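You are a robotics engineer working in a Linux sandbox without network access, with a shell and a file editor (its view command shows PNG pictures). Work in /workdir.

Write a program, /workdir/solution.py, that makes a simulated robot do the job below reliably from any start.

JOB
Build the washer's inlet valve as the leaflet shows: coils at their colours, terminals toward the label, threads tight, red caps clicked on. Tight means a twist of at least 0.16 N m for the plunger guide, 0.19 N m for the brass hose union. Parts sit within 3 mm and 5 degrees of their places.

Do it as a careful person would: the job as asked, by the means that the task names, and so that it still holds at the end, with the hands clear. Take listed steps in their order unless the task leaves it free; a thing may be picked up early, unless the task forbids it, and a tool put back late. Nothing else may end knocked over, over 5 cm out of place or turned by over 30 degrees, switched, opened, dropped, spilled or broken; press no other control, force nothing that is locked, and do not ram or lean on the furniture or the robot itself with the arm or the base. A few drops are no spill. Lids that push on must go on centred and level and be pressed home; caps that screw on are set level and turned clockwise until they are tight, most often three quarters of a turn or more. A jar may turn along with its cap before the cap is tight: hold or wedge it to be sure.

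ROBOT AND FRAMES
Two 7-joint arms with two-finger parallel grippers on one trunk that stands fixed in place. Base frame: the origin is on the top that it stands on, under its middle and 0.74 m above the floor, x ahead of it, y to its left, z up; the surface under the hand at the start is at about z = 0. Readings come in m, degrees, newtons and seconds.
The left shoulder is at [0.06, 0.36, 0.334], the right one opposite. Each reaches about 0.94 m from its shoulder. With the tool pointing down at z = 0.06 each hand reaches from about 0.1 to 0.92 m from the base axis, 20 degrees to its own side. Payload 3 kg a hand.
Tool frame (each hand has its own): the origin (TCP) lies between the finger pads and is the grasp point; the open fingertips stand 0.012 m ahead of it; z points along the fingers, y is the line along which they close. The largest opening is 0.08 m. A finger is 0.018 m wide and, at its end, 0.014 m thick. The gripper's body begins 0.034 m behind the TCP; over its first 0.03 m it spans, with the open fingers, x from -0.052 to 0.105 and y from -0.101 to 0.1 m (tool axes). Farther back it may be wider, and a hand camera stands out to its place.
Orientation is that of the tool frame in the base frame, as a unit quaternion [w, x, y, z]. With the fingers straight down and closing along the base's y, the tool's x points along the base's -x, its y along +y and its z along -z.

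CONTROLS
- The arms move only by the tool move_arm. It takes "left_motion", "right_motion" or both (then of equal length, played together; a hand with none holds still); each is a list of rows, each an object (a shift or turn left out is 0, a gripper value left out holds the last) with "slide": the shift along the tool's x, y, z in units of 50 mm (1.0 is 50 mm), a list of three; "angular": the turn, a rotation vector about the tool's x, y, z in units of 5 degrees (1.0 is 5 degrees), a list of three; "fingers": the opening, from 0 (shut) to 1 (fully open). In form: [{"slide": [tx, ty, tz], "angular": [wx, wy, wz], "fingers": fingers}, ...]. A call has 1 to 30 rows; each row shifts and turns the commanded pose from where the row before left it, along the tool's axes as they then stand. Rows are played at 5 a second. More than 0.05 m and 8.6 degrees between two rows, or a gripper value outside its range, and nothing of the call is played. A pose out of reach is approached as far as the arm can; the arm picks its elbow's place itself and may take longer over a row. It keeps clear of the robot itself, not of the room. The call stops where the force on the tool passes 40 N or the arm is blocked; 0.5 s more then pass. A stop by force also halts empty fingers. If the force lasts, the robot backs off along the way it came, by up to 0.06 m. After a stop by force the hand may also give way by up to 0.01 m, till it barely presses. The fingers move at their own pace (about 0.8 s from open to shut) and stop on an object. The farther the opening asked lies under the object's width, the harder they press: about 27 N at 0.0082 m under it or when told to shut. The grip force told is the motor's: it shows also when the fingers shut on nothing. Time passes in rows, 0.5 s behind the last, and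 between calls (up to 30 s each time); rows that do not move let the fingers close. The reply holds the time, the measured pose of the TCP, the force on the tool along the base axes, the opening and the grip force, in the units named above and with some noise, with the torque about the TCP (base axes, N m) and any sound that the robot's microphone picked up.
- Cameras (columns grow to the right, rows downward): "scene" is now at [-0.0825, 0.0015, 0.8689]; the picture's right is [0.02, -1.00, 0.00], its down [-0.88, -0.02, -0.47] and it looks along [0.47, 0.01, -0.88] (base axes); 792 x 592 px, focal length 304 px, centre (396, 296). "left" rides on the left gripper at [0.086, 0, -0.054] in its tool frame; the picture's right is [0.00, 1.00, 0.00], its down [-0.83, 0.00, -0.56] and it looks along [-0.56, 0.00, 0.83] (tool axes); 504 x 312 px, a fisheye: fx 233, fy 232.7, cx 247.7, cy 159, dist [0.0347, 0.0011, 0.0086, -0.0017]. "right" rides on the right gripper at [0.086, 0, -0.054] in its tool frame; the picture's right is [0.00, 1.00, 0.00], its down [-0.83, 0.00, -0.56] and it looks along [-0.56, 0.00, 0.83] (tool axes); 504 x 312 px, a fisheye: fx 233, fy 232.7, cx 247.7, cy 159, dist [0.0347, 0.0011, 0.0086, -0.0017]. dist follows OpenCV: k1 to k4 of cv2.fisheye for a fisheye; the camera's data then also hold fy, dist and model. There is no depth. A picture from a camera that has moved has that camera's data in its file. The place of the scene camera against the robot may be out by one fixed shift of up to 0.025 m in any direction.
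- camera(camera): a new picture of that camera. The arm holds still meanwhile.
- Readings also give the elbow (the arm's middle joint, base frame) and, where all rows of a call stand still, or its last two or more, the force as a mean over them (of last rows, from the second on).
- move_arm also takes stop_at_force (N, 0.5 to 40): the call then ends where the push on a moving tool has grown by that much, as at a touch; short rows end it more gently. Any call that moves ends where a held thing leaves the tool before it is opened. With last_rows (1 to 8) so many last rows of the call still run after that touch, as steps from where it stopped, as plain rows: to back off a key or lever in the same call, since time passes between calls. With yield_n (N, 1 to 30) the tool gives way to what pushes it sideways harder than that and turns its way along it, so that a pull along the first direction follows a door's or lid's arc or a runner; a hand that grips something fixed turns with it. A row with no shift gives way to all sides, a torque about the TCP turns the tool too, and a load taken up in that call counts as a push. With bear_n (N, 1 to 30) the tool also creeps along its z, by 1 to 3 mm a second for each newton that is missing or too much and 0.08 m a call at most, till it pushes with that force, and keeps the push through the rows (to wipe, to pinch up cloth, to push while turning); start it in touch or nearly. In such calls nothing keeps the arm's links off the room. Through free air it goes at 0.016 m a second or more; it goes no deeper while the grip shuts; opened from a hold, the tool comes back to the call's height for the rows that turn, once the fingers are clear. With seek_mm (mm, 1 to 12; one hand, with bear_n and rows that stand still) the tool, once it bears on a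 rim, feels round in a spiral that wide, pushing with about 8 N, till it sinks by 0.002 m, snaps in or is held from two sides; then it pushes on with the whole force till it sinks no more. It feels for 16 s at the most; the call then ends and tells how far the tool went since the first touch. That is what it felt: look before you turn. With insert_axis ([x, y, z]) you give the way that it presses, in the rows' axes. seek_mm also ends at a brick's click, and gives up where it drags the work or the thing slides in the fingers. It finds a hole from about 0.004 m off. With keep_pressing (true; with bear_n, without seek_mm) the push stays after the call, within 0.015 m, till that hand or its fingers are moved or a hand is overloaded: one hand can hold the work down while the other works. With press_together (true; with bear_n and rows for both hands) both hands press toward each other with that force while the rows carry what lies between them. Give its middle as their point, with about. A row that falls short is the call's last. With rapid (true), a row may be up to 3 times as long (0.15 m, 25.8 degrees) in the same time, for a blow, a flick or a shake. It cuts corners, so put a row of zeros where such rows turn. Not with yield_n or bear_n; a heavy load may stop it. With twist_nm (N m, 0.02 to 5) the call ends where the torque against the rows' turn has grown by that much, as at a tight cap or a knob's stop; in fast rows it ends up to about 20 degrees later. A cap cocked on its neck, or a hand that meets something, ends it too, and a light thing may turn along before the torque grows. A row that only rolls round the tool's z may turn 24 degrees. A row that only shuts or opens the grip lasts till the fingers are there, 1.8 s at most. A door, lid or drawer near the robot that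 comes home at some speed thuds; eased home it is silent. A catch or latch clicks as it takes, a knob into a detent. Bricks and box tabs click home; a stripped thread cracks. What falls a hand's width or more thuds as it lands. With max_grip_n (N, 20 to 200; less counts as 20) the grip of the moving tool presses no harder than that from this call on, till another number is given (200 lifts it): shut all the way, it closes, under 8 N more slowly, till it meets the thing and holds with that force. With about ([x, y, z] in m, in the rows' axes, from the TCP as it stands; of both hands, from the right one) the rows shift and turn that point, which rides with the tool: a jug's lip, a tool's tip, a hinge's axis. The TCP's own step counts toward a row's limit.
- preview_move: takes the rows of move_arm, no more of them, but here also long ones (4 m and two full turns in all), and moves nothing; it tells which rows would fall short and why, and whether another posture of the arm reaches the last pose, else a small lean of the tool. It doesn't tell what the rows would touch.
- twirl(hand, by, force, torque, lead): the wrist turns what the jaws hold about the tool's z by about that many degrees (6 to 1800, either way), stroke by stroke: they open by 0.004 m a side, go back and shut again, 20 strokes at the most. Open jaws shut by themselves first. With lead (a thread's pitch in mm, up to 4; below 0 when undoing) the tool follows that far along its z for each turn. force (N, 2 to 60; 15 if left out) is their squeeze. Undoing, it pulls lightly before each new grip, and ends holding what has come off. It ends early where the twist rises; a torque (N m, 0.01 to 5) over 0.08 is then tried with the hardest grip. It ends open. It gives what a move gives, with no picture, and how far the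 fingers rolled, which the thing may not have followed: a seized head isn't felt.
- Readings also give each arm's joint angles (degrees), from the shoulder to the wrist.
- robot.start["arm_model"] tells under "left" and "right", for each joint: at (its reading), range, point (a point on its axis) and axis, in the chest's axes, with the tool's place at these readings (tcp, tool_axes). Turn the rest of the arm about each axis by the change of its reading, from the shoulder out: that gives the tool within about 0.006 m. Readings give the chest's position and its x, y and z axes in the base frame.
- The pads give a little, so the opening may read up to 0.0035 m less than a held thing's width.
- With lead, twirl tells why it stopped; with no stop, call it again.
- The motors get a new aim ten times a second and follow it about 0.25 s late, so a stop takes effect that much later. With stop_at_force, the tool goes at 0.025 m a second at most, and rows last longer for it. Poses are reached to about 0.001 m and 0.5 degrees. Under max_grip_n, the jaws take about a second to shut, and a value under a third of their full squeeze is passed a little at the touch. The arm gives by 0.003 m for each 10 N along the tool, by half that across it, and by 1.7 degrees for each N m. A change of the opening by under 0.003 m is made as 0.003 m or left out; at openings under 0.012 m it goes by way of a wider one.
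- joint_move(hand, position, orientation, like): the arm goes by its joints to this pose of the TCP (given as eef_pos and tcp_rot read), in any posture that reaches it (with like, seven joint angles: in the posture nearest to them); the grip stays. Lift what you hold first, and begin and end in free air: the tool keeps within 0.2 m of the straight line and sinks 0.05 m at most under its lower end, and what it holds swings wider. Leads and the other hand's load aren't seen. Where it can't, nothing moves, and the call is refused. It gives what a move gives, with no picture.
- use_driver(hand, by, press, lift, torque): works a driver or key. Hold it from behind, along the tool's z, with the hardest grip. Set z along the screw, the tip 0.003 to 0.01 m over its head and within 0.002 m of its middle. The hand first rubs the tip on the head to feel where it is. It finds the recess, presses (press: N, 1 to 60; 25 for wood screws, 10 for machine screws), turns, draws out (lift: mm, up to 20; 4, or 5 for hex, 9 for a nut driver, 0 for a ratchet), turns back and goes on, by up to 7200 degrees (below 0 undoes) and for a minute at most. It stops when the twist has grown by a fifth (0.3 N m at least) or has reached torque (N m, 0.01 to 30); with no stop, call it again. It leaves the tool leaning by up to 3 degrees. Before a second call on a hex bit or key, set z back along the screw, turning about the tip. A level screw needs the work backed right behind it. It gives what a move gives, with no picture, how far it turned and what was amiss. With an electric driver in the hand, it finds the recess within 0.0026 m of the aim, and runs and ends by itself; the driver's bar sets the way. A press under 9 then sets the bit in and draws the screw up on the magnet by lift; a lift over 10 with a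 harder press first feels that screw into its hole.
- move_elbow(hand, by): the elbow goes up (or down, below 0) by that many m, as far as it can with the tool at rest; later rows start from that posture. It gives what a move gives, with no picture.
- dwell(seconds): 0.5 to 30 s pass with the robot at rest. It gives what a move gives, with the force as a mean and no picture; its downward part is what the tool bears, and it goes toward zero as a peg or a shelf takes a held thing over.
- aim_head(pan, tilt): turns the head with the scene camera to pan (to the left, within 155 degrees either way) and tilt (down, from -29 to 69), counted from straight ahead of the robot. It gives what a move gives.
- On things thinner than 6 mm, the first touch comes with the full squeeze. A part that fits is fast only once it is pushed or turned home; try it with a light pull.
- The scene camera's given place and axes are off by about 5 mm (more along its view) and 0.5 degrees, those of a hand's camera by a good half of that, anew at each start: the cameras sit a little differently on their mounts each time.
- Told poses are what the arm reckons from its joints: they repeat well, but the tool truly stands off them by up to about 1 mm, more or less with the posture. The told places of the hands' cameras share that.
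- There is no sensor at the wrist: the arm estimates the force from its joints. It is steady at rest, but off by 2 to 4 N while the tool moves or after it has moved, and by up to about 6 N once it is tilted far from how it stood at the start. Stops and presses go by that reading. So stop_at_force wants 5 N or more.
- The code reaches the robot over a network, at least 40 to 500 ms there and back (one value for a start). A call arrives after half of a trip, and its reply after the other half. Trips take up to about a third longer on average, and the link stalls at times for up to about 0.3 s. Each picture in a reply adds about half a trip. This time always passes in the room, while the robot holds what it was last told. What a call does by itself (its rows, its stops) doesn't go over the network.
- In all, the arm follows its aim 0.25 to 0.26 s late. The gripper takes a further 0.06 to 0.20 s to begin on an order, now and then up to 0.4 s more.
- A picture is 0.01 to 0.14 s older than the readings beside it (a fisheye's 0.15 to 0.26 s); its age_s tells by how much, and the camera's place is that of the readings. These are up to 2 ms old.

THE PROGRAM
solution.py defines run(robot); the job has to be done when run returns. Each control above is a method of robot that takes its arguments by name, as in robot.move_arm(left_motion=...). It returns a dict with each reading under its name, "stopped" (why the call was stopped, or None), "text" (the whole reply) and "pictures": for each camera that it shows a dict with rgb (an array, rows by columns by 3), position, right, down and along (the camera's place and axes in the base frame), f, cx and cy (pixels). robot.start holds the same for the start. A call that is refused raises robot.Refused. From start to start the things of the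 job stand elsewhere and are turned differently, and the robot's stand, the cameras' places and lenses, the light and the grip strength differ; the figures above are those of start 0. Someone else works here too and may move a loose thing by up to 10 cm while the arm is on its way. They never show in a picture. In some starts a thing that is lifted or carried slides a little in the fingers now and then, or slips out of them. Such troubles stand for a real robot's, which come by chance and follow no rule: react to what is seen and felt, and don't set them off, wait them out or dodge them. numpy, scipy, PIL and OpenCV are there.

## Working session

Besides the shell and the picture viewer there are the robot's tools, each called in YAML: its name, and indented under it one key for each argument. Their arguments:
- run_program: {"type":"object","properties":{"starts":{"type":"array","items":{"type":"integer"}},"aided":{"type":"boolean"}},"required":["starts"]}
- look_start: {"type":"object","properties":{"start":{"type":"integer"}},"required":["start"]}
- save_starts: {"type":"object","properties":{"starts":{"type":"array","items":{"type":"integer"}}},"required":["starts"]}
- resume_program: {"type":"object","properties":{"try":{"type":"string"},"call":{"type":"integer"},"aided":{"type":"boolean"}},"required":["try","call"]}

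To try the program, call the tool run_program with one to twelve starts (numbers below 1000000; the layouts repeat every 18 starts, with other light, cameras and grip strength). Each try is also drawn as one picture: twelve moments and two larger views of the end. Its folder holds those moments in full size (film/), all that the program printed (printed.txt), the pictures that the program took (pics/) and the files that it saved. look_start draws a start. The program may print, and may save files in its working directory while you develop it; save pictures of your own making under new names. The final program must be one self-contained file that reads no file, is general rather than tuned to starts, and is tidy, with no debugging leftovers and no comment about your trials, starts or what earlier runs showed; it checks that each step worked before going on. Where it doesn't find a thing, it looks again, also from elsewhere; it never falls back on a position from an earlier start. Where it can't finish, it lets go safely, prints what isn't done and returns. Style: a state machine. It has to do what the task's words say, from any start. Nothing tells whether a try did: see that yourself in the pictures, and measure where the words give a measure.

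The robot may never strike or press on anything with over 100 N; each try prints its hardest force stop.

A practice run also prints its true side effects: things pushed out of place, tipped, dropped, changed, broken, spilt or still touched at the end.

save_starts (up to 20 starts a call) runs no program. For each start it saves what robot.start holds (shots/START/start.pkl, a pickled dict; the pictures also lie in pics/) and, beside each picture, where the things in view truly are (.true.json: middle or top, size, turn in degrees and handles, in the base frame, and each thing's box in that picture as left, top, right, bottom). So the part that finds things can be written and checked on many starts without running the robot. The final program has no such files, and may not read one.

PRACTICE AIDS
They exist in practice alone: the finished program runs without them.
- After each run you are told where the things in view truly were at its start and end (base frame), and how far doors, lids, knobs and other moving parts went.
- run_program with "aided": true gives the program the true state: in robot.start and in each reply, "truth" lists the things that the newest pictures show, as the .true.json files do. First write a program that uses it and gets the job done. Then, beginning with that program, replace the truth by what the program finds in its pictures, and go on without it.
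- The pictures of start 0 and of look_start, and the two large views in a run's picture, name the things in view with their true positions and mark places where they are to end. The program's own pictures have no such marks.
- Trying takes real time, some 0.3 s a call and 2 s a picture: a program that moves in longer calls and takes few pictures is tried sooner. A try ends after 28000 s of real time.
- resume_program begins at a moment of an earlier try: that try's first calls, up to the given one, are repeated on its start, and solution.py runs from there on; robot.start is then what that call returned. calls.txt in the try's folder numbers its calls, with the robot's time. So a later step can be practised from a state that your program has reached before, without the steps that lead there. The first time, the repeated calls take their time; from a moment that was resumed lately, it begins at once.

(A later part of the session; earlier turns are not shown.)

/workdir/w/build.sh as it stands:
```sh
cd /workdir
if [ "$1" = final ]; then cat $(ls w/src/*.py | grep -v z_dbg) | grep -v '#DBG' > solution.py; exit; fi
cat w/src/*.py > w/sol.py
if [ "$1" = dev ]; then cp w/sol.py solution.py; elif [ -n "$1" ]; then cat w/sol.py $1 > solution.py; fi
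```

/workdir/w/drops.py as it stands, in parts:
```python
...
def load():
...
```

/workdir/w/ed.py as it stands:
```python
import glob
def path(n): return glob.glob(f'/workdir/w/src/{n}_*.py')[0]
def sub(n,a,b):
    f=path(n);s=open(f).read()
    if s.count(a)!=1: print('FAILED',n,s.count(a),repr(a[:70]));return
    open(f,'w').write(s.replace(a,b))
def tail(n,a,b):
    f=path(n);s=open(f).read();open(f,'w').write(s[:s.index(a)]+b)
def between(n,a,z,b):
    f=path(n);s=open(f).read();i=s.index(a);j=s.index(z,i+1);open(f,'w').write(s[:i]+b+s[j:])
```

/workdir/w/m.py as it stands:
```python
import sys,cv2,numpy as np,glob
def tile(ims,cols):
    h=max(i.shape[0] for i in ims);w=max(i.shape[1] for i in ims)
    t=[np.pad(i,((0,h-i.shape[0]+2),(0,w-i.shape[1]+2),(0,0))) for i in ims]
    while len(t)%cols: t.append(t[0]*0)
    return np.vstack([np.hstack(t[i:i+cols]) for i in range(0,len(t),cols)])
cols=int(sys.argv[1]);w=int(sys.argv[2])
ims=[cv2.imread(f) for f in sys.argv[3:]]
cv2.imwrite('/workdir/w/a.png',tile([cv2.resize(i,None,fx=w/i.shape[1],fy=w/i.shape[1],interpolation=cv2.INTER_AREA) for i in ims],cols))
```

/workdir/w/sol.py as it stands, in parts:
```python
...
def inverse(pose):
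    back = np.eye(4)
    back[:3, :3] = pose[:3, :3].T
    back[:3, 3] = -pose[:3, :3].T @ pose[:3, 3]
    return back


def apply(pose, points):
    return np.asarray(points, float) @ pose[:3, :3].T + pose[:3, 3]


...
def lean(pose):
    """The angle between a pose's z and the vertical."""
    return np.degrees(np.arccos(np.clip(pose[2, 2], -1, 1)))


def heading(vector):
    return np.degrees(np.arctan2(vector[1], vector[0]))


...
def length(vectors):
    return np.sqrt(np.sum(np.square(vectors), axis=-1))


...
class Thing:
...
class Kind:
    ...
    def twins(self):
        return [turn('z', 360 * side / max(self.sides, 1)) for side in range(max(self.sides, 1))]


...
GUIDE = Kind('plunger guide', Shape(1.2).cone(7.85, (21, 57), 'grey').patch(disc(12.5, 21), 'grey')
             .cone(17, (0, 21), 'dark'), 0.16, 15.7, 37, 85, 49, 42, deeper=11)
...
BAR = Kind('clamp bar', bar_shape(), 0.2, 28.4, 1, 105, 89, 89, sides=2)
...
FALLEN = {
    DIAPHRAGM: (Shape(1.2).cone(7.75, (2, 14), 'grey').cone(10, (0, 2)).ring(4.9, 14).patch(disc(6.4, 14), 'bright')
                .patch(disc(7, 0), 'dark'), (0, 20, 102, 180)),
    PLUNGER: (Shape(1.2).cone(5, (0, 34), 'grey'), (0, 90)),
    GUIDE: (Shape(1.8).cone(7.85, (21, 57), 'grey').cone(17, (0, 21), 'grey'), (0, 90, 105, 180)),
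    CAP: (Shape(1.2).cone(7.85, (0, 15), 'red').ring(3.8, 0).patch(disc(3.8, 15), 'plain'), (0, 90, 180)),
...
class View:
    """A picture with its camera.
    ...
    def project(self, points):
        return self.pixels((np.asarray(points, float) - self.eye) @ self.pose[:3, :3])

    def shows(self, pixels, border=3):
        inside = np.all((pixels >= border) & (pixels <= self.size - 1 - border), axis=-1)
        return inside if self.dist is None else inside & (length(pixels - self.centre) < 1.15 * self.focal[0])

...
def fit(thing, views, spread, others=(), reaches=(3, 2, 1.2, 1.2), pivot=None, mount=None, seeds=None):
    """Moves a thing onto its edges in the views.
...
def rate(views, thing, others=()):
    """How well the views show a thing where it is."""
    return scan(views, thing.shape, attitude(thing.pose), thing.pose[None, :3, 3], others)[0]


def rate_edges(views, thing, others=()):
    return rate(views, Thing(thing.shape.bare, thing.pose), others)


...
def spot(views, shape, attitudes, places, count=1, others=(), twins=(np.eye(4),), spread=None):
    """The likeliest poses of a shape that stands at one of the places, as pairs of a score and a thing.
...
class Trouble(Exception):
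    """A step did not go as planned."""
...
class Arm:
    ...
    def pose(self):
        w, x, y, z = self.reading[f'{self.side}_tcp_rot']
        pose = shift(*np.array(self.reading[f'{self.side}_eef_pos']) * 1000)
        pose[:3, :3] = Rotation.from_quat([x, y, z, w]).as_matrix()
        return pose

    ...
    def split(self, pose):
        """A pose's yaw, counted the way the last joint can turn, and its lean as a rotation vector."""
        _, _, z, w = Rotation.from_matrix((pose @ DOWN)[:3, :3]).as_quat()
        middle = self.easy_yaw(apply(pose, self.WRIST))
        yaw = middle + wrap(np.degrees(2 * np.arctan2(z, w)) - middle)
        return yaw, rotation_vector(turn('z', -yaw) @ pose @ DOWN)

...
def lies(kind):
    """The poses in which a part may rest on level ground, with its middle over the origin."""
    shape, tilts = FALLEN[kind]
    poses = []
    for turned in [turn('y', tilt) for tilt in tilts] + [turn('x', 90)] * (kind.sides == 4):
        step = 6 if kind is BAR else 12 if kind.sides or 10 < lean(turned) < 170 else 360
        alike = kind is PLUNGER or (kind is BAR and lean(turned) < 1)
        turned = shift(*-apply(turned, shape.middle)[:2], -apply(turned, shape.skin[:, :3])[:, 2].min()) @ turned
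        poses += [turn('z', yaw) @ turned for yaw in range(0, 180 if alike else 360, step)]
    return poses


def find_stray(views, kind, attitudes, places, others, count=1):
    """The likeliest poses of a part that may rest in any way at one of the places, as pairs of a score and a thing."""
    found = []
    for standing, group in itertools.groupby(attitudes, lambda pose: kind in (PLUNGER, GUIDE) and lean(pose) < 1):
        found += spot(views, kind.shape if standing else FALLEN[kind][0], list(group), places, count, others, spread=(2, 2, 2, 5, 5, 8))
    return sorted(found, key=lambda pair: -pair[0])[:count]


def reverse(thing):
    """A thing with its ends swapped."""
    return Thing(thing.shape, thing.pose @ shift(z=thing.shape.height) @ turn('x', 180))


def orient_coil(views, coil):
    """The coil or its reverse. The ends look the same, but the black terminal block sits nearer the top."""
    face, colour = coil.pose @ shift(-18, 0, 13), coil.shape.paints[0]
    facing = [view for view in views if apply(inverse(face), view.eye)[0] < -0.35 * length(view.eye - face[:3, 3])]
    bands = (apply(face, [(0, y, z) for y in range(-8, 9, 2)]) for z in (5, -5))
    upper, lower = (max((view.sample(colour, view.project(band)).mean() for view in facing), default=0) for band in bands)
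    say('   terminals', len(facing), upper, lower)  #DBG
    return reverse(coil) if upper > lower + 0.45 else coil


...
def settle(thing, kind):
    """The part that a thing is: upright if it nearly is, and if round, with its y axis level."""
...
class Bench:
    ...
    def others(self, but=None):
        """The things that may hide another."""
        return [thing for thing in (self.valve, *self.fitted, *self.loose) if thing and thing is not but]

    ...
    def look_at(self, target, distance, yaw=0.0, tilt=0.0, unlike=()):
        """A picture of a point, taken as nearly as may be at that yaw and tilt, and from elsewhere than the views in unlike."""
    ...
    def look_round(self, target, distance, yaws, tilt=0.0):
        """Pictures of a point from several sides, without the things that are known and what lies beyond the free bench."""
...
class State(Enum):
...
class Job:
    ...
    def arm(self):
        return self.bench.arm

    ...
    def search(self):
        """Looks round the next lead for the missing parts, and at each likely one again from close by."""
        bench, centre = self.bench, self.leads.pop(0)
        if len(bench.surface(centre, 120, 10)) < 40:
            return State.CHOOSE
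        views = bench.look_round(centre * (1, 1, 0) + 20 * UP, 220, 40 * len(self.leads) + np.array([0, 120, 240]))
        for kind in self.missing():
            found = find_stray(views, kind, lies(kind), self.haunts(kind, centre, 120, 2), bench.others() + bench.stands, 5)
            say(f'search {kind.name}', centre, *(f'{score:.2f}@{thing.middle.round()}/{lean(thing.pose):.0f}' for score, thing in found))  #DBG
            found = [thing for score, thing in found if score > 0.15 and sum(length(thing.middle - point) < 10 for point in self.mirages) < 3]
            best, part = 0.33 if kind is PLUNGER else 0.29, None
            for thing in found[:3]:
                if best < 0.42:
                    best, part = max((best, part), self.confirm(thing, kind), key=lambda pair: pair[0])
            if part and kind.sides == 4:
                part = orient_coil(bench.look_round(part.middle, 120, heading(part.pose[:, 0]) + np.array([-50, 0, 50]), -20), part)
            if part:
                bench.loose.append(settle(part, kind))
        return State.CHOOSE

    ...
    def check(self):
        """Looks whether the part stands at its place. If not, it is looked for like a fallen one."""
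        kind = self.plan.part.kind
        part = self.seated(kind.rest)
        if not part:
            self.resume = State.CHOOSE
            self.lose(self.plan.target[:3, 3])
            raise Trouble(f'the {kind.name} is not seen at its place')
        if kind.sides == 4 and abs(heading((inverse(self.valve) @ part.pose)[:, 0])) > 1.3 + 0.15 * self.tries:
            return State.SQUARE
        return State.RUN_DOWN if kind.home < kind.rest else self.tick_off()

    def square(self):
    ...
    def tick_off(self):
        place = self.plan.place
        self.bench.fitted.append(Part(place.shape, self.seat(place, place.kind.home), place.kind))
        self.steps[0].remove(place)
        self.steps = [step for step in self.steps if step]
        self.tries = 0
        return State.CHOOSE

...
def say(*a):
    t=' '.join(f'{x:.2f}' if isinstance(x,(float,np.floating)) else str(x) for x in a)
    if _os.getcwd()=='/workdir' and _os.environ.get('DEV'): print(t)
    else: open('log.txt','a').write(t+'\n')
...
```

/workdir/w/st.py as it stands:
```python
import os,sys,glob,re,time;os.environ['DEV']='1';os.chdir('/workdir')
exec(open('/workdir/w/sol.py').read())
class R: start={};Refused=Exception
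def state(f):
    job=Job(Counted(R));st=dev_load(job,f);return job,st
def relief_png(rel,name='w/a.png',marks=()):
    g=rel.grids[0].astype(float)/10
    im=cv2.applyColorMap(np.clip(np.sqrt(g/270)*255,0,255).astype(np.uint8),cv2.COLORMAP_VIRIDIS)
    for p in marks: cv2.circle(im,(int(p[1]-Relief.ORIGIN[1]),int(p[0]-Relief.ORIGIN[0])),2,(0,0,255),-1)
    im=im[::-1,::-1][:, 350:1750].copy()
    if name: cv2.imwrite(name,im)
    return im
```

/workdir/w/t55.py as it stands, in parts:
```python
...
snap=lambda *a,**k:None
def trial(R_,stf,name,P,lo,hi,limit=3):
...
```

run_program:
  starts: [77,78,79,80,81,82]

```text
start 77: the program ran to its end; ended at 1678 s after 844 calls; force stops 1, the hardest at 40 N; side effects: none; picture: runs/058_start77/film.png
truly, at the start (base frame, m): rubber diaphragm middle [0.199, 0.24, 0.011], turned 96.0 degrees; steel plunger middle [0.225, 0.176, 0.021], turned 96.0 degrees; blue coil middle [0.3, -0.275, 0.017], turned -77.0 degrees; rubber diaphragm middle [0.245, 0.244, 0.011], turned 96.0 degrees; steel plunger middle [0.275, 0.181, 0.021], turned 96.0 degrees; yellow coil middle [0.376, -0.267, 0.017], turned -91.0 degrees; rubber diaphragm middle [0.291, 0.249, 0.011], turned 96.0 degrees; steel plunger middle [0.325, 0.186, 0.021], turned 96.0 degrees; green coil middle [0.225, -0.281, 0.017], turned -81.0 degrees; clamp bar middle [0.471, 0.002, 0.017], turned -98.0 degrees; flow limiter middle [0.343, 0.254, 0.017], turned 96.0 degrees; mesh strainer middle [0.395, 0.192, 0.015], turned 96.0 degrees; plunger guide middle [0.216, -0.216, 0.033], turned 95.0 degrees; plunger guide middle [0.281, -0.21, 0.033], turned 95.0 degrees; plunger guide middle [0.347, -0.205, 0.033], turned 95.0 degrees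; push cap middle [0.415, -0.199, 0.012], turned 95.0 degrees
truly, at the end (base frame, m): blue coil middle [0.358, 0.058, 0.076], turned -89.0 degrees; yellow coil middle [0.358, 0.0, 0.076], turned -91.0 degrees; green coil middle [0.358, -0.058, 0.076], turned -90.0 degrees; clamp bar middle [0.365, 0.001, 0.092], turned -90.0 degrees; flow limiter middle [0.304, 0.0, 0.049], turned 80.0 degrees; mesh strainer middle [0.304, 0.0, 0.066], turned 170.0 degrees; plunger guide middle [0.365, -0.058, 0.071], turned 63.0 degrees; plunger guide middle [0.365, 0.0, 0.071], turned 94.0 degrees; plunger guide middle [0.365, 0.058, 0.071], turned 95.0 degrees; push cap middle [0.365, 0.102, 0.102], turned 94.0 degrees; push cap middle [0.365, -0.102, 0.102], turned 97.0 degrees; brass hose union middle [0.303, 0.0, 0.069], turned 106.0 degrees; thumb nut middle [0.323, 0.612, 0.088], turned -90.0 degrees; pump housing middle [0.311, 0.56, 0.091], turned -90.0 degrees; thumb nut middle [0.323, 0.508, 0.088], turned -90.0 degrees; red scrap tray middle [0.333, 0.73, 0.015], turned -90.0 degrees
The inlet valve is built.

start 78: the program ran to its end; ended at 1713 s after 795 calls; force stops 0; side effects: none; picture: runs/058_start78/film.png
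truly, at the start (base frame, m): rubber diaphragm middle [0.249, 0.27, 0.011], turned 93.0 degrees; steel plunger middle [0.272, 0.205, 0.021], turned 93.0 degrees; blue coil middle [0.362, -0.297, 0.017], turned -70.0 degrees; rubber diaphragm middle [0.295, 0.272, 0.011], turned 93.0 degrees; steel plunger middle [0.322, 0.207, 0.021], turned 93.0 degrees; yellow coil middle [0.436, -0.28, 0.017], turned -84.0 degrees; rubber diaphragm middle [0.341, 0.274, 0.011], turned 93.0 degrees; steel plunger middle [0.372, 0.21, 0.021], turned 93.0 degrees; green coil middle [0.287, -0.312, 0.017], turned -74.0 degrees; clamp bar middle [0.465, 0.013, 0.017], turned -93.0 degrees; flow limiter middle [0.394, 0.277, 0.017], turned 93.0 degrees; mesh strainer middle [0.442, 0.213, 0.015], turned 93.0 degrees; plunger guide middle [0.27, -0.249, 0.033], turned 102.0 degrees; plunger guide middle [0.335, -0.235, 0.033], turned 102.0 degrees; plunger guide middle [0.399, -0.222, 0.033], turned 102.0 degrees; push cap middle [0.466, -0.208, 0.012], turned 102.0 degrees
truly, at the end (base frame, m): blue coil middle [0.359, 0.058, 0.076], turned -91.0 degrees; yellow coil middle [0.359, 0.0, 0.076], turned -90.0 degrees; green coil middle [0.358, -0.058, 0.076], turned -91.0 degrees; clamp bar middle [0.364, 0.001, 0.092], turned -90.0 degrees; plunger guide middle [0.365, -0.058, 0.071], turned 62.0 degrees; plunger guide middle [0.365, 0.0, 0.071], turned 102.0 degrees; plunger guide middle [0.365, 0.058, 0.071], turned 102.0 degrees; push cap middle [0.365, 0.102, 0.102], turned 102.0 degrees; push cap middle [0.365, -0.102, 0.102], turned 104.0 degrees; brass hose union middle [0.303, 0.0, 0.069], turned 107.0 degrees; thumb nut middle [0.323, 0.612, 0.088], turned -90.0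 degrees; pump housing middle [0.311, 0.56, 0.091], turned -90.0 degrees; thumb nut middle [0.323, 0.508, 0.088], turned -90.0 degrees; red scrap tray middle [0.333, 0.73, 0.015], turned -90.0 degrees; drain pump leaflet middle [0.612, 0.56, 0.133], turned -90.0 degrees; new impeller middle [0.313, 0.42, 0.012], turned -70.0 degrees
The inlet valve is built.

start 79: the program ran to its end; ended at 2047 s after 966 calls; force stops 0; side effects: none; picture: runs/058_start79/film.png
truly, at the start (base frame, m): rubber diaphragm middle [0.179, 0.256, 0.011], turned 90.0 degrees; steel plunger middle [0.2, 0.19, 0.021], turned 90.0 degrees; blue coil middle [0.347, -0.285, 0.017], turned -64.0 degrees; rubber diaphragm middle [0.225, 0.256, 0.011], turned 90.0 degrees; steel plunger middle [0.25, 0.19, 0.021], turned 90.0 degrees; yellow coil middle [0.418, -0.26, 0.017], turned -78.0 degrees; rubber diaphragm middle [0.271, 0.256, 0.011], turned 90.0 degrees; steel plunger middle [0.3, 0.19, 0.021], turned 90.0 degrees; green coil middle [0.274, -0.308, 0.017], turned -68.0 degrees; clamp bar middle [0.471, 0.053, 0.017], turned -82.0 degrees; flow limiter middle [0.324, 0.257, 0.017], turned 90.0 degrees; mesh strainer middle [0.37, 0.191, 0.015], turned 90.0 degrees; plunger guide middle [0.251, -0.247, 0.033], turned 108.0 degrees; plunger guide middle [0.313, -0.226, 0.033], turned 108.0 degrees; plunger guide middle [0.376, -0.206, 0.033], turned 108.0 degrees; push cap middle [0.441, -0.185, 0.012], turned 108.0 degrees
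truly, at the end (base frame, m): blue coil middle [0.358, 0.059, 0.076], turned -90.0 degrees; yellow coil middle [0.358, 0.0, 0.076], turned -91.0 degrees; green coil middle [0.358, -0.058, 0.076], turned -90.0 degrees; clamp bar middle [0.365, 0.001, 0.092], turned -90.0 degrees; flow limiter middle [0.303, 0.0, 0.049], turned 75.0 degrees; mesh strainer middle [0.303, -0.001, 0.066], turned 45.0 degrees; plunger guide middle [0.365, -0.058, 0.071], turned 64.0 degrees; plunger guide middle [0.365, 0.0, 0.071], turned 109.0 degrees; plunger guide middle [0.365, 0.058, 0.071], turned 109.0 degrees; push cap middle [0.365, -0.102, 0.102], turned 108.0 degrees; push cap middle [0.365, 0.102, 0.102], turned 107.0 degrees; brass hose union middle [0.303, 0.0, 0.069], turned 100.0 degrees; thumb nut middle [0.323, 0.612, 0.088], turned -90.0 degrees; pump housing middle [0.311, 0.56, 0.091], turned -90.0 degrees; thumb nut middle [0.323, 0.508, 0.088], turned -90.0 degrees; red scrap tray middle [0.333, 0.73, 0.015], turned -90.0 degrees
GRASP: the part slipped out of the fingers
INSERT: the part slipped out of the fingers
The inlet valve is built.

start 80: the program ran to its end; ended at 1939 s after 852 calls; force stops 1, the hardest at 40 N; side effects: none; picture: runs/058_start80/film.png
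truly, at the start (base frame, m): rubber diaphragm middle [0.226, 0.308, 0.011], turned 86.0 degrees; steel plunger middle [0.241, 0.24, 0.021], turned 86.0 degrees; blue coil middle [0.242, -0.26, 0.017], turned -87.0 degrees; rubber diaphragm middle [0.271, 0.305, 0.011], turned 86.0 degrees; steel plunger middle [0.291, 0.237, 0.021], turned 86.0 degrees; yellow coil middle [0.318, -0.265, 0.017], turned -101.0 degrees; rubber diaphragm middle [0.317, 0.301, 0.011], turned 86.0 degrees; steel plunger middle [0.341, 0.234, 0.021], turned 86.0 degrees; green coil middle [0.166, -0.252, 0.017], turned -91.0 degrees; clamp bar middle [0.466, 0.015, 0.017], turned -96.0 degrees; flow limiter middle [0.37, 0.298, 0.017], turned 86.0 degrees; mesh strainer middle [0.41, 0.229, 0.015], turned 86.0 degrees; plunger guide middle [0.168, -0.187, 0.033], turned 85.0 degrees; plunger guide middle [0.234, -0.193, 0.033], turned 85.0 degrees; plunger guide middle [0.3, -0.199, 0.033], turned 85.0 degrees; push cap middle [0.367, -0.205, 0.012], turned 85.0 degrees
truly, at the end (base frame, m): blue coil middle [0.358, 0.058, 0.076], turned -89.0 degrees; yellow coil middle [0.359, 0.0, 0.076], turned -90.0 degrees; green coil middle [0.359, -0.058, 0.076], turned -90.0 degrees; clamp bar middle [0.366, 0.001, 0.092], turned -90.0 degrees; mesh strainer middle [0.304, 0.001, 0.066], turned 56.0 degrees; plunger guide middle [0.365, -0.058, 0.071], turned 86.0 degrees; plunger guide middle [0.365, 0.0, 0.071], turned 83.0 degrees; plunger guide middle [0.365, 0.058, 0.071], turned 91.0 degrees; push cap middle [0.365, 0.102, 0.102], turned 86.0 degrees; push cap middle [0.365, -0.102, 0.102], turned 90.0 degrees; brass hose union middle [0.303, 0.0, 0.069], turned 86.0 degrees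; thumb nut middle [0.323, 0.612, 0.088], turned -90.0 degrees; pump housing middle [0.311, 0.56, 0.091], turned -90.0 degrees; thumb nut middle [0.323, 0.508, 0.088], turned -90.0 degrees; red scrap tray middle [0.333, 0.73, 0.015], turned -90.0 degrees; drain pump leaflet middle [0.611, 0.56, 0.133], turned -90.0 degrees
The inlet valve is built.

start 81: the program ran to its end; ended at 1937 s after 968 calls; force stops 0; side effects: none; picture: runs/058_start81/film.png
truly, at the start (base frame, m): rubber diaphragm middle [0.155, 0.25, 0.011], turned 94.0 degrees; steel plunger middle [0.179, 0.185, 0.021], turned 94.0 degrees; blue coil middle [0.276, -0.274, 0.017], turned -75.0 degrees; rubber diaphragm middle [0.201, 0.253, 0.011], turned 94.0 degrees; steel plunger middle [0.229, 0.189, 0.021], turned 94.0 degrees; yellow coil middle [0.351, -0.262, 0.017], turned -89.0 degrees; rubber diaphragm middle [0.247, 0.256, 0.011], turned 94.0 degrees; steel plunger middle [0.279, 0.192, 0.021], turned 94.0 degrees; green coil middle [0.201, -0.283, 0.017], turned -79.0 degrees; clamp bar middle [0.461, 0.037, 0.017], turned -87.0 degrees; flow limiter middle [0.299, 0.26, 0.017], turned 94.0 degrees; mesh strainer middle [0.349, 0.197, 0.015], turned 94.0 degrees; plunger guide middle [0.189, -0.218, 0.033], turned 97.0 degrees; plunger guide middle [0.254, -0.21, 0.033], turned 97.0 degrees; plunger guide middle [0.32, -0.202, 0.033], turned 97.0 degrees; push cap middle [0.387, -0.193, 0.012], turned 97.0 degrees
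truly, at the end (base frame, m): blue coil middle [0.359, 0.058, 0.076], turned -90.0 degrees; yellow coil middle [0.365, 0.007, 0.076], turned 180.0 degrees; green coil middle [0.359, -0.058, 0.076], turned -91.0 degrees; clamp bar middle [0.365, 0.001, 0.092], turned -90.0 degrees; mesh strainer middle [0.302, 0.001, 0.066], turned 33.0 degrees; plunger guide middle [0.365, -0.058, 0.071], turned 97.0 degrees; plunger guide middle [0.365, 0.0, 0.071], turned 102.0 degrees; plunger guide middle [0.365, 0.058, 0.071], turned 97.0 degrees; push cap middle [0.365, 0.102, 0.102], turned 99.0 degrees; push cap middle [0.365, -0.102, 0.102], turned 97.0 degrees; brass hose union middle [0.303, 0.0, 0.069], turned 79.0 degrees; thumb nut middle [0.323, 0.612, 0.088], turned -90.0 degrees; pump housing middle [0.311, 0.56, 0.091], turned -90.0 degrees; thumb nut middle [0.323, 0.508, 0.088], turned -90.0 degrees; red scrap tray middle [0.333, 0.73, 0.015], turned -90.0 degrees; drain pump leaflet middle [0.611, 0.56, 0.133], turned -90.0 degrees
INSERT: the part slipped out of the fingers
LOCATE: the red cap is no longer where it was
GRASP: the fingers met something on their way down
LOCATE: the right hand did not get where it was sent
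The inlet valve is built.

start 82: the program ran to its end; ended at 1602 s after 796 calls; force stops 0; side effects: none; picture: runs/058_start82/film.png
truly, at the start (base frame, m): rubber diaphragm middle [0.28, 0.349, 0.011], turned 91.0 degrees; steel plunger middle [0.301, 0.284, 0.021], turned 91.0 degrees; blue coil middle [0.276, -0.196, 0.017], turned -94.0 degrees; rubber diaphragm middle [0.326, 0.35, 0.011], turned 91.0 degrees; steel plunger middle [0.351, 0.284, 0.021], turned 91.0 degrees; yellow coil middle [0.35, -0.21, 0.017], turned -108.0 degrees; rubber diaphragm middle [0.372, 0.351, 0.011], turned 91.0 degrees; steel plunger middle [0.401, 0.285, 0.021], turned 91.0 degrees; green coil middle [0.201, -0.179, 0.017], turned -98.0 degrees; clamp bar middle [0.471, 0.073, 0.017], turned -99.0 degrees; flow limiter middle [0.425, 0.351, 0.017], turned 91.0 degrees; mesh strainer middle [0.471, 0.286, 0.015], turned 91.0 degrees; plunger guide middle [0.212, -0.115, 0.033], turned 78.0 degrees; plunger guide middle [0.276, -0.128, 0.033], turned 78.0 degrees; plunger guide middle [0.341, -0.142, 0.033], turned 78.0 degrees; push cap middle [0.407, -0.156, 0.012], turned 78.0 degrees
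truly, at the end (base frame, m): blue coil middle [0.358, 0.159, 0.076], turned -90.0 degrees; yellow coil middle [0.359, 0.099, 0.076], turned -90.0 degrees; green coil middle [0.358, 0.042, 0.076], turned -90.0 degrees; clamp bar middle [0.364, 0.1, 0.092], turned -90.0 degrees; plunger guide middle [0.365, 0.042, 0.071], turned 78.0 degrees; plunger guide middle [0.365, 0.1, 0.071], turned 78.0 degrees; plunger guide middle [0.365, 0.158, 0.071], turned 75.0 degrees; push cap middle [0.365, -0.002, 0.102], turned 79.0 degrees; push cap middle [0.365, 0.202, 0.102], turned 78.0 degrees; brass hose union middle [0.303, 0.1, 0.069], turned 91.0 degrees; thumb nut middle [0.323, 0.608, 0.088], turned -90.0 degrees; pump housing middle [0.311, 0.66, 0.091], turned -90.0 degrees; drain pump leaflet middle [0.612, 0.66, 0.133], turned -90.0 degrees; yellow tea towel middle [0.604, -0.75, 0.028], its own corners [[0.588, -0.779, 0.001], [0.546, -0.833, 0.008], [0.63, -0.811, 0.001], [0.623, -0.581, 0.001]], 21% lying open; grey seal tray middle [0.376, 0.32, 0.007], turned -89.0 degrees
The inlet valve is built.
```

```bash
cd /workdir; grep -n '' runs/058_start81/log.txt | awk '/== .*coil/{f=1} f' | grep -v 'rss' | cut -c1-210 | head -60; grep -h "STOP" runs/058_start{77,80}/log.txt runs/057_start73/log.txt | cut -c1-200; grep -n 'coil' runs/058_start81/log.txt | head -3
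```

```text
140:== [494] yellow coil t1041 right cost 27 at [ 357.9 -263.8    4. ] lean 0>0 yaw 91>90 tilt -0>-0 aside 0 to [364.6  -1.   63. ] q3 18.60
141:   locate [(0.84, array([0.6, 1.2, 0. , 0. , 0. , 0.8]))] []
142:   grasp 0.40 refit [-0.3 -0.7  1.2  0.   0.  -0.2] off [-0.5 -1.3  0.7  0.1  0.2 -0.3]
143:   width 35.10 36 30.40
144:   in hand 0.81 0.36 [-0.1 -0.9  0.  -0.  -0.5  0.3] 35.10 29.90
145:   STOP move_arm ['right_motion'] stopped in row 9 (right hand): the held thing left the tool; the commanded pose is now the measured one [-2.6, 0.4, 1.4]
146:!! INSERT: the part slipped out of the fingers
149:search yellow coil [ 361.2 -116.5  152.7] 0.39@[ 354. -142.   17.]/10 0.13@[ 384. -132.   17.]/88 0.10@[ 372. -136.   19.]/91 0.09@[ 361. -153.   18.]/92 0.09@[ 357. -157.   30.]/89
150:   confirm 0.30@[ 354.4 -142.6   18.2]/15 0.11@[ 355.  -141.3   12.7]/6 0.18@[ 353.9 -135.    17.8]/88 0.41@[ 354.3 -144.4   20.3]/26 0.13@[ 354.1 -135.    20.7]/87
151:   terminals 0 0 0
152:== [536] blue coil t821 left cost 53 at [ 282.4 -273.4    4. ] lean 0>0 yaw -75>-90 tilt -0>-0 aside 0 to [364.7  57.   63. ] q3 -0.80
153:   straightened [-43.1, -30.4, -0.8, 148.9, -0.4, 61.7, -3.5]
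154:   locate [(0.81, array([-0.3, -0.1,  0. ,  0. ,  0. ,  0.5]))] []
155:   grasp 0.59 refit [ 0.3  0.1  0.5  0.   0.  -0.3] off [-0.3  0.5  0.4  0.2 -0.1 -0.3]
156:   width 35.10 36 30.70
157:   in hand 0.84 0.43 [ 0.1 -0.2  0.2 -0.   0.3 -0. ] 35.10 30.30
158:   in hand 0.75 0.43 [ 0.4  0.4  0.   0.   0.3 -0. ] 35.10 30.70
159:   valve [ 0.  -0.4  0.1  0.   0.  -0.1]
160:   touch 0.73 [ 0.4 -0. ] [-0.4, 2.0, 0.6] True 
161:   check 0.70 0.40 [ 0.6  0.2  0.5  0.   0.  -0.3]
162:== [564] green coil t1154 right cost 146 at [ 206.9 -282.9    4. ] lean 0>0 yaw 11>-0 tilt 47>47 aside 0 to [170.8  39.3   0. ] q3 -0.80
163:   straightened [-43.3, -30.8, -0.6, 149.3, -0.4, 61.2, -3.6]
164:   locate [(0.77, array([1.9, 0.8, 0. , 0. , 0. , 0.1]))] []
165:   grasp 0.69 refit [-0.5 -0.1  1.9  0.   0.  -0. ] off [-0.3  0.8  1.3  0.2 -0.2  0.2]
166:   width 35.70 36.00 30.50
167:   in hand 0.67 0.56 [ 0.1 -0.3 -0.6  0.  -0.1 -0.1] 35.70 30.30
168:   in hand 0.64 0.33 [-0.2 -0.1 -0.6 -0.  -1.9  0.1] 35.70 30.40
169:   touch -0.21 [-0.   0.4] [-2.3, -2.5, 5.8] False 
170:== [587] green coil t1215 left cost 57 at [170.8  39.7   0. ] lean 0>0 yaw -90>-90 tilt -0>-0 aside 0 to [364.5 -59.   63. ] q3 -0.60
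171:   locate [(0.77, array([-1.9, -0.6, -0. , -0. ,  0. ,  0.3]))] []
172:   grasp 0.43 refit [-0.1  0.2  0.4 -0.   0.   0. ] off [-0.   0.   0.  -0.1 -0.1  0. ]
173:   width 35.10 36 29.60
174:   in hand 0.76 0.40 [ 0.2  0.2 -0.2  0.  -1.2 -0.1] 35.10 30.00
175:   rises [ 98  56  84 115 102  72  24  11]
176:   in hand 0.69 0.37 [ 0.2  0.   0.2  0.  -0.1  0. ] 35.10 29.90
177:   valve [ 0.2 -0.2 -0.   0.   0.   0. ]
178:   touch 0.59 [ 0.6 -0.4] [-1.8, -2.0, 3.8] False 
179:   check 0.71 0.40 [ 0.8 -0.3  0.4  0.   0.  -0.2]
180:== [617] yellow coil t1295 left cost 326 at [ 355.  -150.1    8.6] lean 26>0 yaw -83>-60 tilt 22>48 aside 0 to [169.9  62.3   0.1] q3 35.40
181:   neighbour red cap 0.00 1.00
182:   locate [(0.84, array([-1.5, -0.2, -0.1, -0. ,  0.1, -0.1]))] ['red cap']
183:!! LOCATE: the red cap is no longer where it was
186:search red cap [ 387.4 -194.1    4. ] 0.71@[ 302. -223.   11.]/2 0.06@[ 298. -235.   10.]/78 0.04@[ 317. -227.   14.]/89 0.01@[ 288. -225.   10.]/91 0.00@[ 416. -249.   11.]/85
187:   confirm 0.72@[ 302.6 -223.1   11.4]/3 0.60@[ 302.7 -223.2   11.6]/179 0.72@[ 302.7 -223.1   11.5]/3 0.41@[ 304.3 -222.9   11.4]/90 0.59@[ 302.6 -223.1   11.5]/179 0.62@[ 302.9 -223.2   12.2]/4 0.62@[ 302
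188:== [644] yellow coil t1348 left cost 341 at [ 355.  -150.1    8.6] lean 26>0 yaw -83>-60 tilt 22>48 aside 0 to [169.9  62.3   0.1] q3 50.80
189:   locate [(0.84, array([-1.2, -0.4, -0.2, -0. ,  0. , -0. ]))] []
190:   ends 0.28 0.29
191:   grasp 0.28 refit [-0.2  0.1 -0.1 -0.   0.1 -0.2] off [ 0.6  0.4  0.2 -0.2 -0.3 -0. ]
192:   width 48.50 62.00 36.90
193:   in hand 0.42 0.17 [-0.3 -0.2  0.4  0.   2.5  0.3] 48.50 36.20
194:   in hand 0.39 0.11 [ 0.4  0.2 -0.   0.   0.2  0.1] 48.50 37.10
195:   touch 0.10 [-0.1 -0.3] [-2.1, 0.8, 2.9] True 
197:search yellow coil [169.8  62.   13.1] 0.48@[175.  65.  13.]/1 0.13@[170.  75.  13.]/3 0.11@[149.  48.  18.]/89 0.06@[186.  56.  18.]/89 0.06@[183.  74.  12.]/2
198:   confirm 0.46@[175.7  65.2  13.8]/1 0.46@[175.8  65.2  13.8]/1 0.17@[178.1  61.8  17.7]/89 0.22@[176.7  64.7  14.8]/7 0.22@[176.8  64.7  14.9]/8
199:   terminals 2 0.00 0.00
200:== [695] yellow coil t1475 left cost 50 at [175.7  65.2   0.8] lean 0>0 yaw -61>-180 tilt -0>-0 aside 0 to [364.6  -1.   63. ] q3 -0.70
201:   locate [(0.8, array([-0.3,  0.2,  0. ,  0. ,  0. , -0.2]))] []
202:   met [ 0.1 -0.4 -3.3 -0.1 -0.1 -0.1] [0.0, 1.6, 2.0] stopped in row 8 (left hand): the force on the tool changed by as much as was asked; the commanded pose now lies on the row's line, as far along as the
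203:!! GRASP: the fingers met something on their way down
205:== [705] yellow coil t1489 left cost 54 at [175.7  64.9   0.8] lean 0>0 yaw 29>-90 tilt -0>-0 aside 0 to [364.6  -1.   63. ] q3 9.40
   STOP move_arm ['right_motion', 'stop_at_force'] stopped in row 10 (right hand): the force on the tool passed its limit at 40 N (the readings are from after the stop); the commanded pose is now the 
   STOP move_arm ['right_motion', 'bear_n', 'insert_axis', 'seek_mm'] stopped in row 10 (right hand): the force on the tool passed its limit at 40 N (the readings are from after the stop); the command
   STOP move_arm ['right_motion', 'max_grip_n'] stopped in row 1 (right hand): the force on the tool passed its limit at 40 N (the readings are from after the stop); the commanded pose is now the meas
12:   blue coil 0.65@282,-273 0.15@279,-262
13:   yellow coil 0.69@358,-264 0.11@362,269
14:   green coil 0.64@207,-283 0.08@182,-289
```

```bash
cd /workdir; sed -n 205,216p runs/058_start81/log.txt | cut -c1-200; F=$(ls runs/058_start81/dbg_* | awk '/confirm/{c++} c>=1' | grep -v '^$' | head -40); echo $F | sed 's/runs.058_start81.dbg_//g;s/.jpg//g'; python3 w/m.py 6 260 $(echo $F | tr ' ' '\n' | grep -E 'confirm|grasp|check' | sed -n '1,3p;12,20p'); ls runs/058_start81/pics | grep png | sed 's/.png//g;s/_left/L/g;s/_right/R/g' | awk '$1+0>540 && $1+0<800' | tr '\n' ' '; ls runs/058_start81 | grep st_ | tr '\n' ' '
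```

```text
== [705] yellow coil t1489 left cost 54 at [175.7  64.9   0.8] lean 0>0 yaw 29>-90 tilt -0>-0 aside 0 to [364.6  -1.   63. ] q3 9.40
   locate [(0.69, array([ 1.1,  0.2,  0. ,  0. ,  0. , -0.1]))] []
   grasp 0.34 refit [ 0.   0.1 -0.1  0.   0.  -0.1] off [ 0.8  0.2 -1.  -0.1 -0.1 -0.3]
   width 35.00 36 37.20
   in hand 0.75 0.31 [-0.1 -0.5 -0.1 -0.  -0.2 -0. ] 35.00 36.40
   rises [71 43 64 90 96 72 48 36]
   in hand 0.75 0.34 [ 1.4  0.5  0.4  0.  -0.4 -0.2] 35.00 36.30
   valve [0.2 0.1 0.  0.  0.  0.1]
   touch 0.88 [ 0.7 -0.2] [-0.1, 1.0, 0.8] True 
   check 0.71 0.40 [ 0.5  0.2  0.4  0.   0.  -0.3]
== [728] clamp bar t1524 left cost 9 at [209.1 -28.5   0. ] lean 0>0 yaw -105>-90 tilt -0>-0 aside 0 to [364.6  -1.   89. ] q3 -0.10
   locate [(0.93, array([0.1, 0.7, 0. , 0. , 0. , 0.1]))] []
054_confirm 055_confirm 056_confirm 057_grasp 058_hand 059_hand 060_hover 061_check 062_grasp 063_hand 064_hand 065_grasp 066_hand 067_hand 068_hover 069_check 070_lost 071_confirm 072_confirm 073_confirm 074_grasp 075_hand 076_hand 077_confirm 078_confirm 079_confirm 080_grasp 081_hand 082_hand 083_hover 084_check 085_grasp 086_hand 087_hand 088_hover 089_check 090_grasp 091_hand 092_hand 093_hover
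546R 551R 555R 558R 565R 568R 571R 574R 578R 581R 584R 587R 590R 600L 604L 607L 611L 619L 628R 632R 635R 638R 654L 658L 661L 664L 673L 678L 684L 687L 691L 694L 697L 701L 707L 711L 714L 718L 726L 730L 733L 736L 740L 745L 748L 751L 754L 759L 769L 773L 776L 779L 787L 792L 797L st_111.pkl st_133.pkl st_178.pkl st_201.pkl st_223.pkl st_246.pkl st_294.pkl st_311.pkl st_339.pkl st_385.pkl st_402.pkl st_429.pkl st_477.pkl st_48.pkl st_494.pkl st_508.pkl st_536.pkl st_564.pkl st_587.pkl st_617.pkl st_622.pkl st_624.pkl st_644.pkl st_664.pkl st_67.pkl st_695.pkl st_703.pkl st_705.pkl st_728.pkl st_750.pkl st_772.pkl st_796.pkl st_804.pkl st_810.pkl st_836.pkl st_858.pkl st_881.pkl st_89.pkl st_948.pkl st_965.pkl 
```

View /workdir/w/a.png

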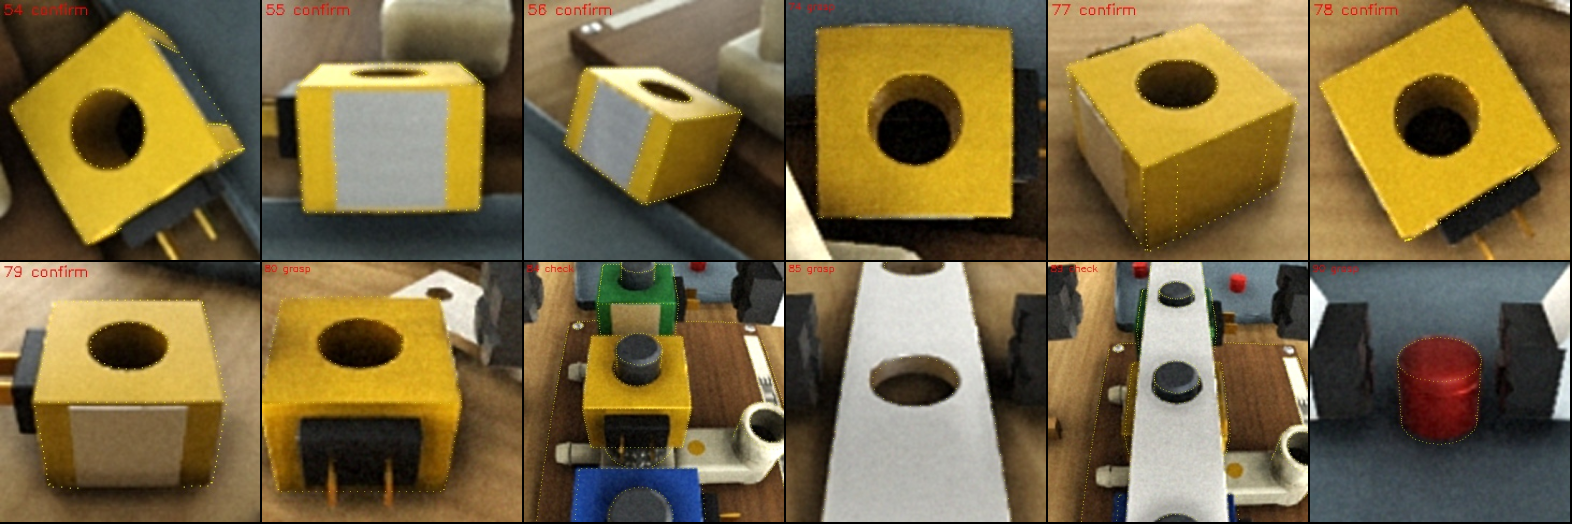

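```bash
cd /workdir/w; python3 - <<'E'
from ed import *
sub('g','''        found += spot(views, kind.shape if standing else FALLEN[kind][0], list(group), places, count, others, spread=(2, 2, 2, 5, 5, 8))
''','''        shape, twins = kind.shape if standing else FALLEN[kind][0], kind.twins[:4 if kind.sides == 4 else 1]
        found += spot(views, shape, list(group), places, count, others, twins, (2, 2, 2, 5, 5, 8))
''')
sub('g',"step = 6 if kind is BAR else 12 if kind.sides or 10 < lean(turned) < 170 else 360","step = 6 if kind is BAR else 10 if kind.sides else 12 if 10 < lean(turned) < 170 else 360")
E
bash build.sh; cd ..; cat > w/t57.py <<'E'
exec(open('/workdir/w/st.py').read())
import json
for R_ in sys.argv[1:]:
    log=open(R_+'/log.txt').read();m=re.findall(r'== \[(\d+)\] red cap',log)
    if not m: continue
    job,st=state(f'{R_}/st_{m[0]}.pkl');b=job.bench
    coils=[p for p in b.fitted if p.kind.sides==4];base=[b.valve]+[p for p in b.fitted if p.kind is GUIDE];out=[]
    done=set()
    for f in sorted(glob.glob(f'{R_}/pics/*t.json'),key=lambda f:int(f.split('/')[-1].split('_')[0])):
        n=int(f.split('/')[-1].split('_')[0]);arm=b.arms['left' in f]
        p=json.load(open(f))
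        if n<480 or not 0.17<p['position'][2]<0.205: continue
        for c in coils:
            if c in done or abs(length(np.array(p['position'][:2])*1000-c.pose[:2,3])-86)>12: continue
            p['rgb']=cv2.imread(f[:-4]+'png')[...,::-1].copy();v=View(p,arm.mount,arm.white)
            if not v.shows(v.project(c.middle),30) or abs(v.project(c.middle)[0]-248)>25: continue
            t=Thing(c.shape,c.pose);o=base+list(done);fit(t,[v],[.7,.7,1,0,0,2],o)
            if rate_edges([v],t,o)<0.5: continue
            done.add(c)
            print(R_[-2:],n,c.kind.name[:1],apply(inverse(t.pose),v.eye).round(),*(np.array([100*rate([v],Thing(s,t.pose@w),o) for w in c.kind.twins]).astype(int) for s in (FALLEN[c.kind][0],c.shape)),flush=True)
E
timeout 80 python3 w/t57.py runs/058_start{81,77,78,79,80,82} runs/056_start{56,66} > /tmp/ta.txt 2>&1 & timeout 80 python3 w/t57.py runs/057_start{72,73,75,76} runs/056_start{68,69,70} > /tmp/tb.txt 2>&1; wait; cat /tmp/ta.txt /tmp/tb.txt | cut -c1-100
```

```text
81 619 b [ -0.  82. 112.] [70 38 74 27] [39 21 45 33]
81 673 g [ -1.  82. 114.] [67 37 46 20] [39 36 48 26]
81 787 y [  0.  83. 114.] [23 39 38 61] [39 55 51 66]
77 588 y [ -4.  90. 123.] [78 41 26 24] [42 40 45 32]
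77 621 b [  1.  89. 120.] [68 43 68 26] [48 70 47 20]
77 669 g [  2. -87. 118.] [45 21 62 37] [48 17 40 60]
78 569 b [ -0.  94. 121.] [73 40 72 25] [41 68 44 33]
78 596 y [  0.  93. 121.] [70 42 42 25] [42 70 50 30]
78 622 g [ -6.  92. 123.] [71 37 48 32] [39 38 33 30]
79 590 y [ -0.  86. 119.] [64 40 24 23] [44 48 54 35]
79 707 g [  0.  88. 116.] [73 34 48 29] [36 58 35 30]
79 785 b [  0.  85. 119.] [72 39 72 28] [42 65 50 25]
80 584 y [  1.  87. 113.] [61 44 61 25] [51 71 50 34]
80 632 b [ -4.  87. 117.] [75 38 72 22] [40 21 44 32]
82 558 y [  1. -87. 122.] [38 23 54 40] [48 30 40 61]
82 588 b [ -0.  84. 117.] [70 39 74 30] [45 67 38 20]
82 631 g [  0.  84. 116.] [74 39 47 36] [39 57 42 37]
56 576 b [ -2.  87. 122.] [75 36 63 29] [38 28 38 27]
56 600 y [ -2.  88. 121.] [56 42 24 22] [47 36 54 30]
56 623 g [ -2.  88. 121.] [66 34 41 26] [33 38 49 26]
66 578 y [ -2.  87. 121.] [69 42 25 24] [45 50 57 32]
66 601 b [ -1.  88. 120.] [69 41 72 27] [40 67 50 20]
66 629 g [ -1.  90. 119.] [72 35 59 31] [40 58 37 30]
72 649 y [ 89.   0. 125.] [72 51 21 47] [57 19 43 20]
72 673 b [ -0.  86. 126.] [68 36 70 26] [37 23 35 26]
72 897 g [  0.  88. 125.] [71 39 56 30] [37 52 51 35]
73 600 y [  2.  83. 120.] [29 41 25 23] [41 37 44 37]
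73 624 b [ -2.  84. 120.] [73 35 65 22] [39 20 40 33]
73 685 g [  0.  84. 121.] [73 39 46 35] [39 59 51 29]
75 607 b [ -7.  85. 118.] [70 36 60 22] [38 22 37 19]
75 644 y [  1. -89. 122.] [66 23 49 38] [43 32 44 61]
75 687 g [ -1. -88. 123.] [59 24 58 30] [40 19 37 16]
76 596 y [ -2.  82. 113.] [63 40 28 22] [45 38 51 23]
76 625 b [ -2.  81. 117.] [61 36 63 21] [36 19 37 22]
76 677 g [ -4.  82. 114.] [61 28 38 20] [31 32 29 23]
68 579 y [ -0. -87. 116.] [45 23 28 38] [52 33 44 62]
68 608 b [ -4.  86. 124.] [76 39 72 23] [39 21 42 29]
68 661 g [ -3.  86. 124.] [65 37 50 32] [38 39 46 36]
69 582 y [  3. -88. 121.] [36 23 59 43] [50 31 53 56]
69 605 g [ -3.  87. 123.] [71 38 56 32] [36 46 49 28]
69 632 b [ -3.  85. 121.] [69 36 68 25] [40 25 49 31]
70 616 g [ -2. -88. 122.] [64 22 58 36] [44 19 44 19]
70 641 b [ -6. -85. 125.] [74 23 61 39] [39 32 41 44]
70 664 y [ -2. -89. 122.] [41 22 24 38] [43 31 41 41]
```

```bash
cd /workdir/w; python3 - <<'E'
from ed import *
sub('g','''def orient_coil(views, coil):
    """The coil or its reverse. The ends look the same, but the black terminal block sits nearer the top."""
''','''def aim_coil(views, coil, kind, others, margin=1.0):
    """The coil, or that one of its quarter turns which the views show better by so much."""
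    twins = [Thing(FALLEN[kind][0], coil.pose @ twin) for twin in kind.twins]
    scores = np.array([rate(views, twin, others) for twin in twins]) * (margin, 1, 1, 1)
    say('   twins', np.round(100 * scores))  #DBG
    return twins[scores.argmax()]


def orient_coil(views, coil):
    """The coil or its reverse. The ends look the same, but the black terminal block sits nearer the top."""
''')
sub('i','''            if part and kind.sides == 4:
                part = orient_coil(bench.look_round(part.middle, 120, heading(part.pose[:, 0]) + np.array([-50, 0, 50]), -20), part)
''','''            if part and kind.sides == 4:
                close = bench.look_round(part.middle, 120, heading(part.pose[:, 0]) + np.array([-60, 0, 60]), -20)
                part = orient_coil(close, aim_coil(close + views, part, kind, bench.others()))
''')
sub('i','''        return State.RUN_DOWN if kind.home < kind.rest else self.tick_off()
''','''        if kind.sides == 4:
            views = self.bench.look_at(part.middle, 130, heading(self.valve[:, 0]), -20)
            aimed = aim_coil(views, part, kind, self.bench.others(), 1.5)
            snap('aim', views[0], [aimed], aimed.middle, 60, 2) if views else None  #DBG
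            if not np.allclose(aimed.pose, part.pose):
                self.bench.loose.append(settle(aimed, kind))
                self.resume = State.CHOOSE
                raise Trouble(f'the terminals of the {kind.name} do not point toward the label')
        return State.RUN_DOWN if kind.home < kind.rest else self.tick_off()
''')
E
bash build.sh; cd ..; cat > w/t58.py <<'E'
exec(open('/workdir/w/st.py').read())
import json
for R_ in sys.argv[1:]:
    log=open(R_+'/log.txt').read();m=re.findall(r'== \[(\d+)\] red cap',log);m0=re.findall(r'== \[(\d+)\] \w+ coil',log)
    job,st=state(f'{R_}/st_{m[0]}.pkl');b=job.bench;j0,_=state(f'{R_}/st_{m0[0]}.pkl')
    coils=[p for p in b.fitted+j0.bench.loose if p.kind.sides==4];base=[b.valve]+[p for p in b.fitted if p.kind is GUIDE];cnt=0
    for f in sorted(glob.glob(f'{R_}/pics/*t.json'),key=lambda f:int(f.split('/')[-1].split('_')[0])):
        n=int(f.split('/')[-1].split('_')[0]);arm=b.arms['left' in f];p=json.load(open(f))
        if n<500 or arm.mount is None: continue
        for c in coils:
            e=apply(inverse(c.pose),np.array(p['position'])*1000)
            if not(e[0]<-65 and abs(e[1])<-0.8*e[0] and length(e)<180): continue
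            p['rgb']=cv2.imread(f[:-4]+'png')[...,::-1].copy();v=View(p,arm.mount,arm.white)
            if not v.shows(v.project(c.middle),30): continue
            t=Thing(c.shape,c.pose);o=base;fit(t,[v],[1,1,1,0,0,2],o)
            if rate_edges([v],t,o)<0.5: continue
            print(R_[-2:],n,c.kind.name[:1],int(c.pose[2,3]),e.round(),end='');aim_coil([v],t,c.kind,o);cnt+=1
        if cnt>4: break
E
timeout 60 python3 w/t58.py runs/058_start{81,77,78,79,80,82} runs/056_start{56,66} > /tmp/ta.txt 2>&1 & timeout 60 python3 w/t58.py runs/057_start{72,73,75,76} runs/056_start{68,69,70} > /tmp/tb.txt 2>&1; wait; cat /tmp/ta.txt /tmp/tb.txt | cut -c1-100
cat > w/t56.py <<'E'
import sys;sys.argv=['x','c'];src=open('/workdir/w/t55.py').read().split("if sys.argv[1]")[0];exec(src)
trial('058_start81',664,'yellow',(175,65,13),722,755,2)
E
timeout 60 python3 w/t56.py | cut -c1-200
```

```text
78 555 y 4 [-97.  76.  89.]   twins [77. 41. 45. 28.]
78 558 y 4 [-96.  76. 113.]   twins [76. 42. 45. 38.]
56 561 y 4 [-97.  74.  89.]   twins [76. 41. 46. 31.]
56 565 y 4 [-98.  75. 112.]   twins [76. 41. 46. 45.]
72 557 y 4 [-95.  74.  89.]   twins [71. 43. 50. 47.]
72 560 y 4 [-96.  75. 113.]   twins [64. 42. 47. 48.]
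75 592 y 4 [-99.  72.  89.]   twins [73. 37. 42. 28.]
75 595 y 4 [-99.  72. 113.]   twins [72. 42. 46. 40.]
## 058_start81 [175.  65.  13.] [726, 730] [733, 736, 740, 745, 748, 751, 754]
  search 0.47@[175.  65.  14.]/1 0.14@[170.  74.  14.]/1 0.12@[202.  83.  17.]/94
   confirm 0.74@[175.9  65.3  13.8]/1 0.75@[176.   65.4  13.8]/1 0.26@[173.5  69.4  18.5]/90 0.65@[176.1  64.9  14.2]/4 0.65@[176.1  64.8  14.2]/4
   terminals 0 0 0
  -> 0.75 [176.  65.  14.] [0.9 0.5 0. ] [-0.  0.  1.]
   confirm 0.47@[175.1  65.1  13.5]/0 0.47@[175.1  65.1  13.5]/0 0.19@[177.3  60.7  16.1]/88 0.35@[174.1  65.1  13.9]/6 0.36@[174.1  65.1  13.9]/6
   terminals 0 0 0
  -> 0.47 [175.  65.  13.] [ 0.9  0.5 -0. ] [0. 0. 1.]
```

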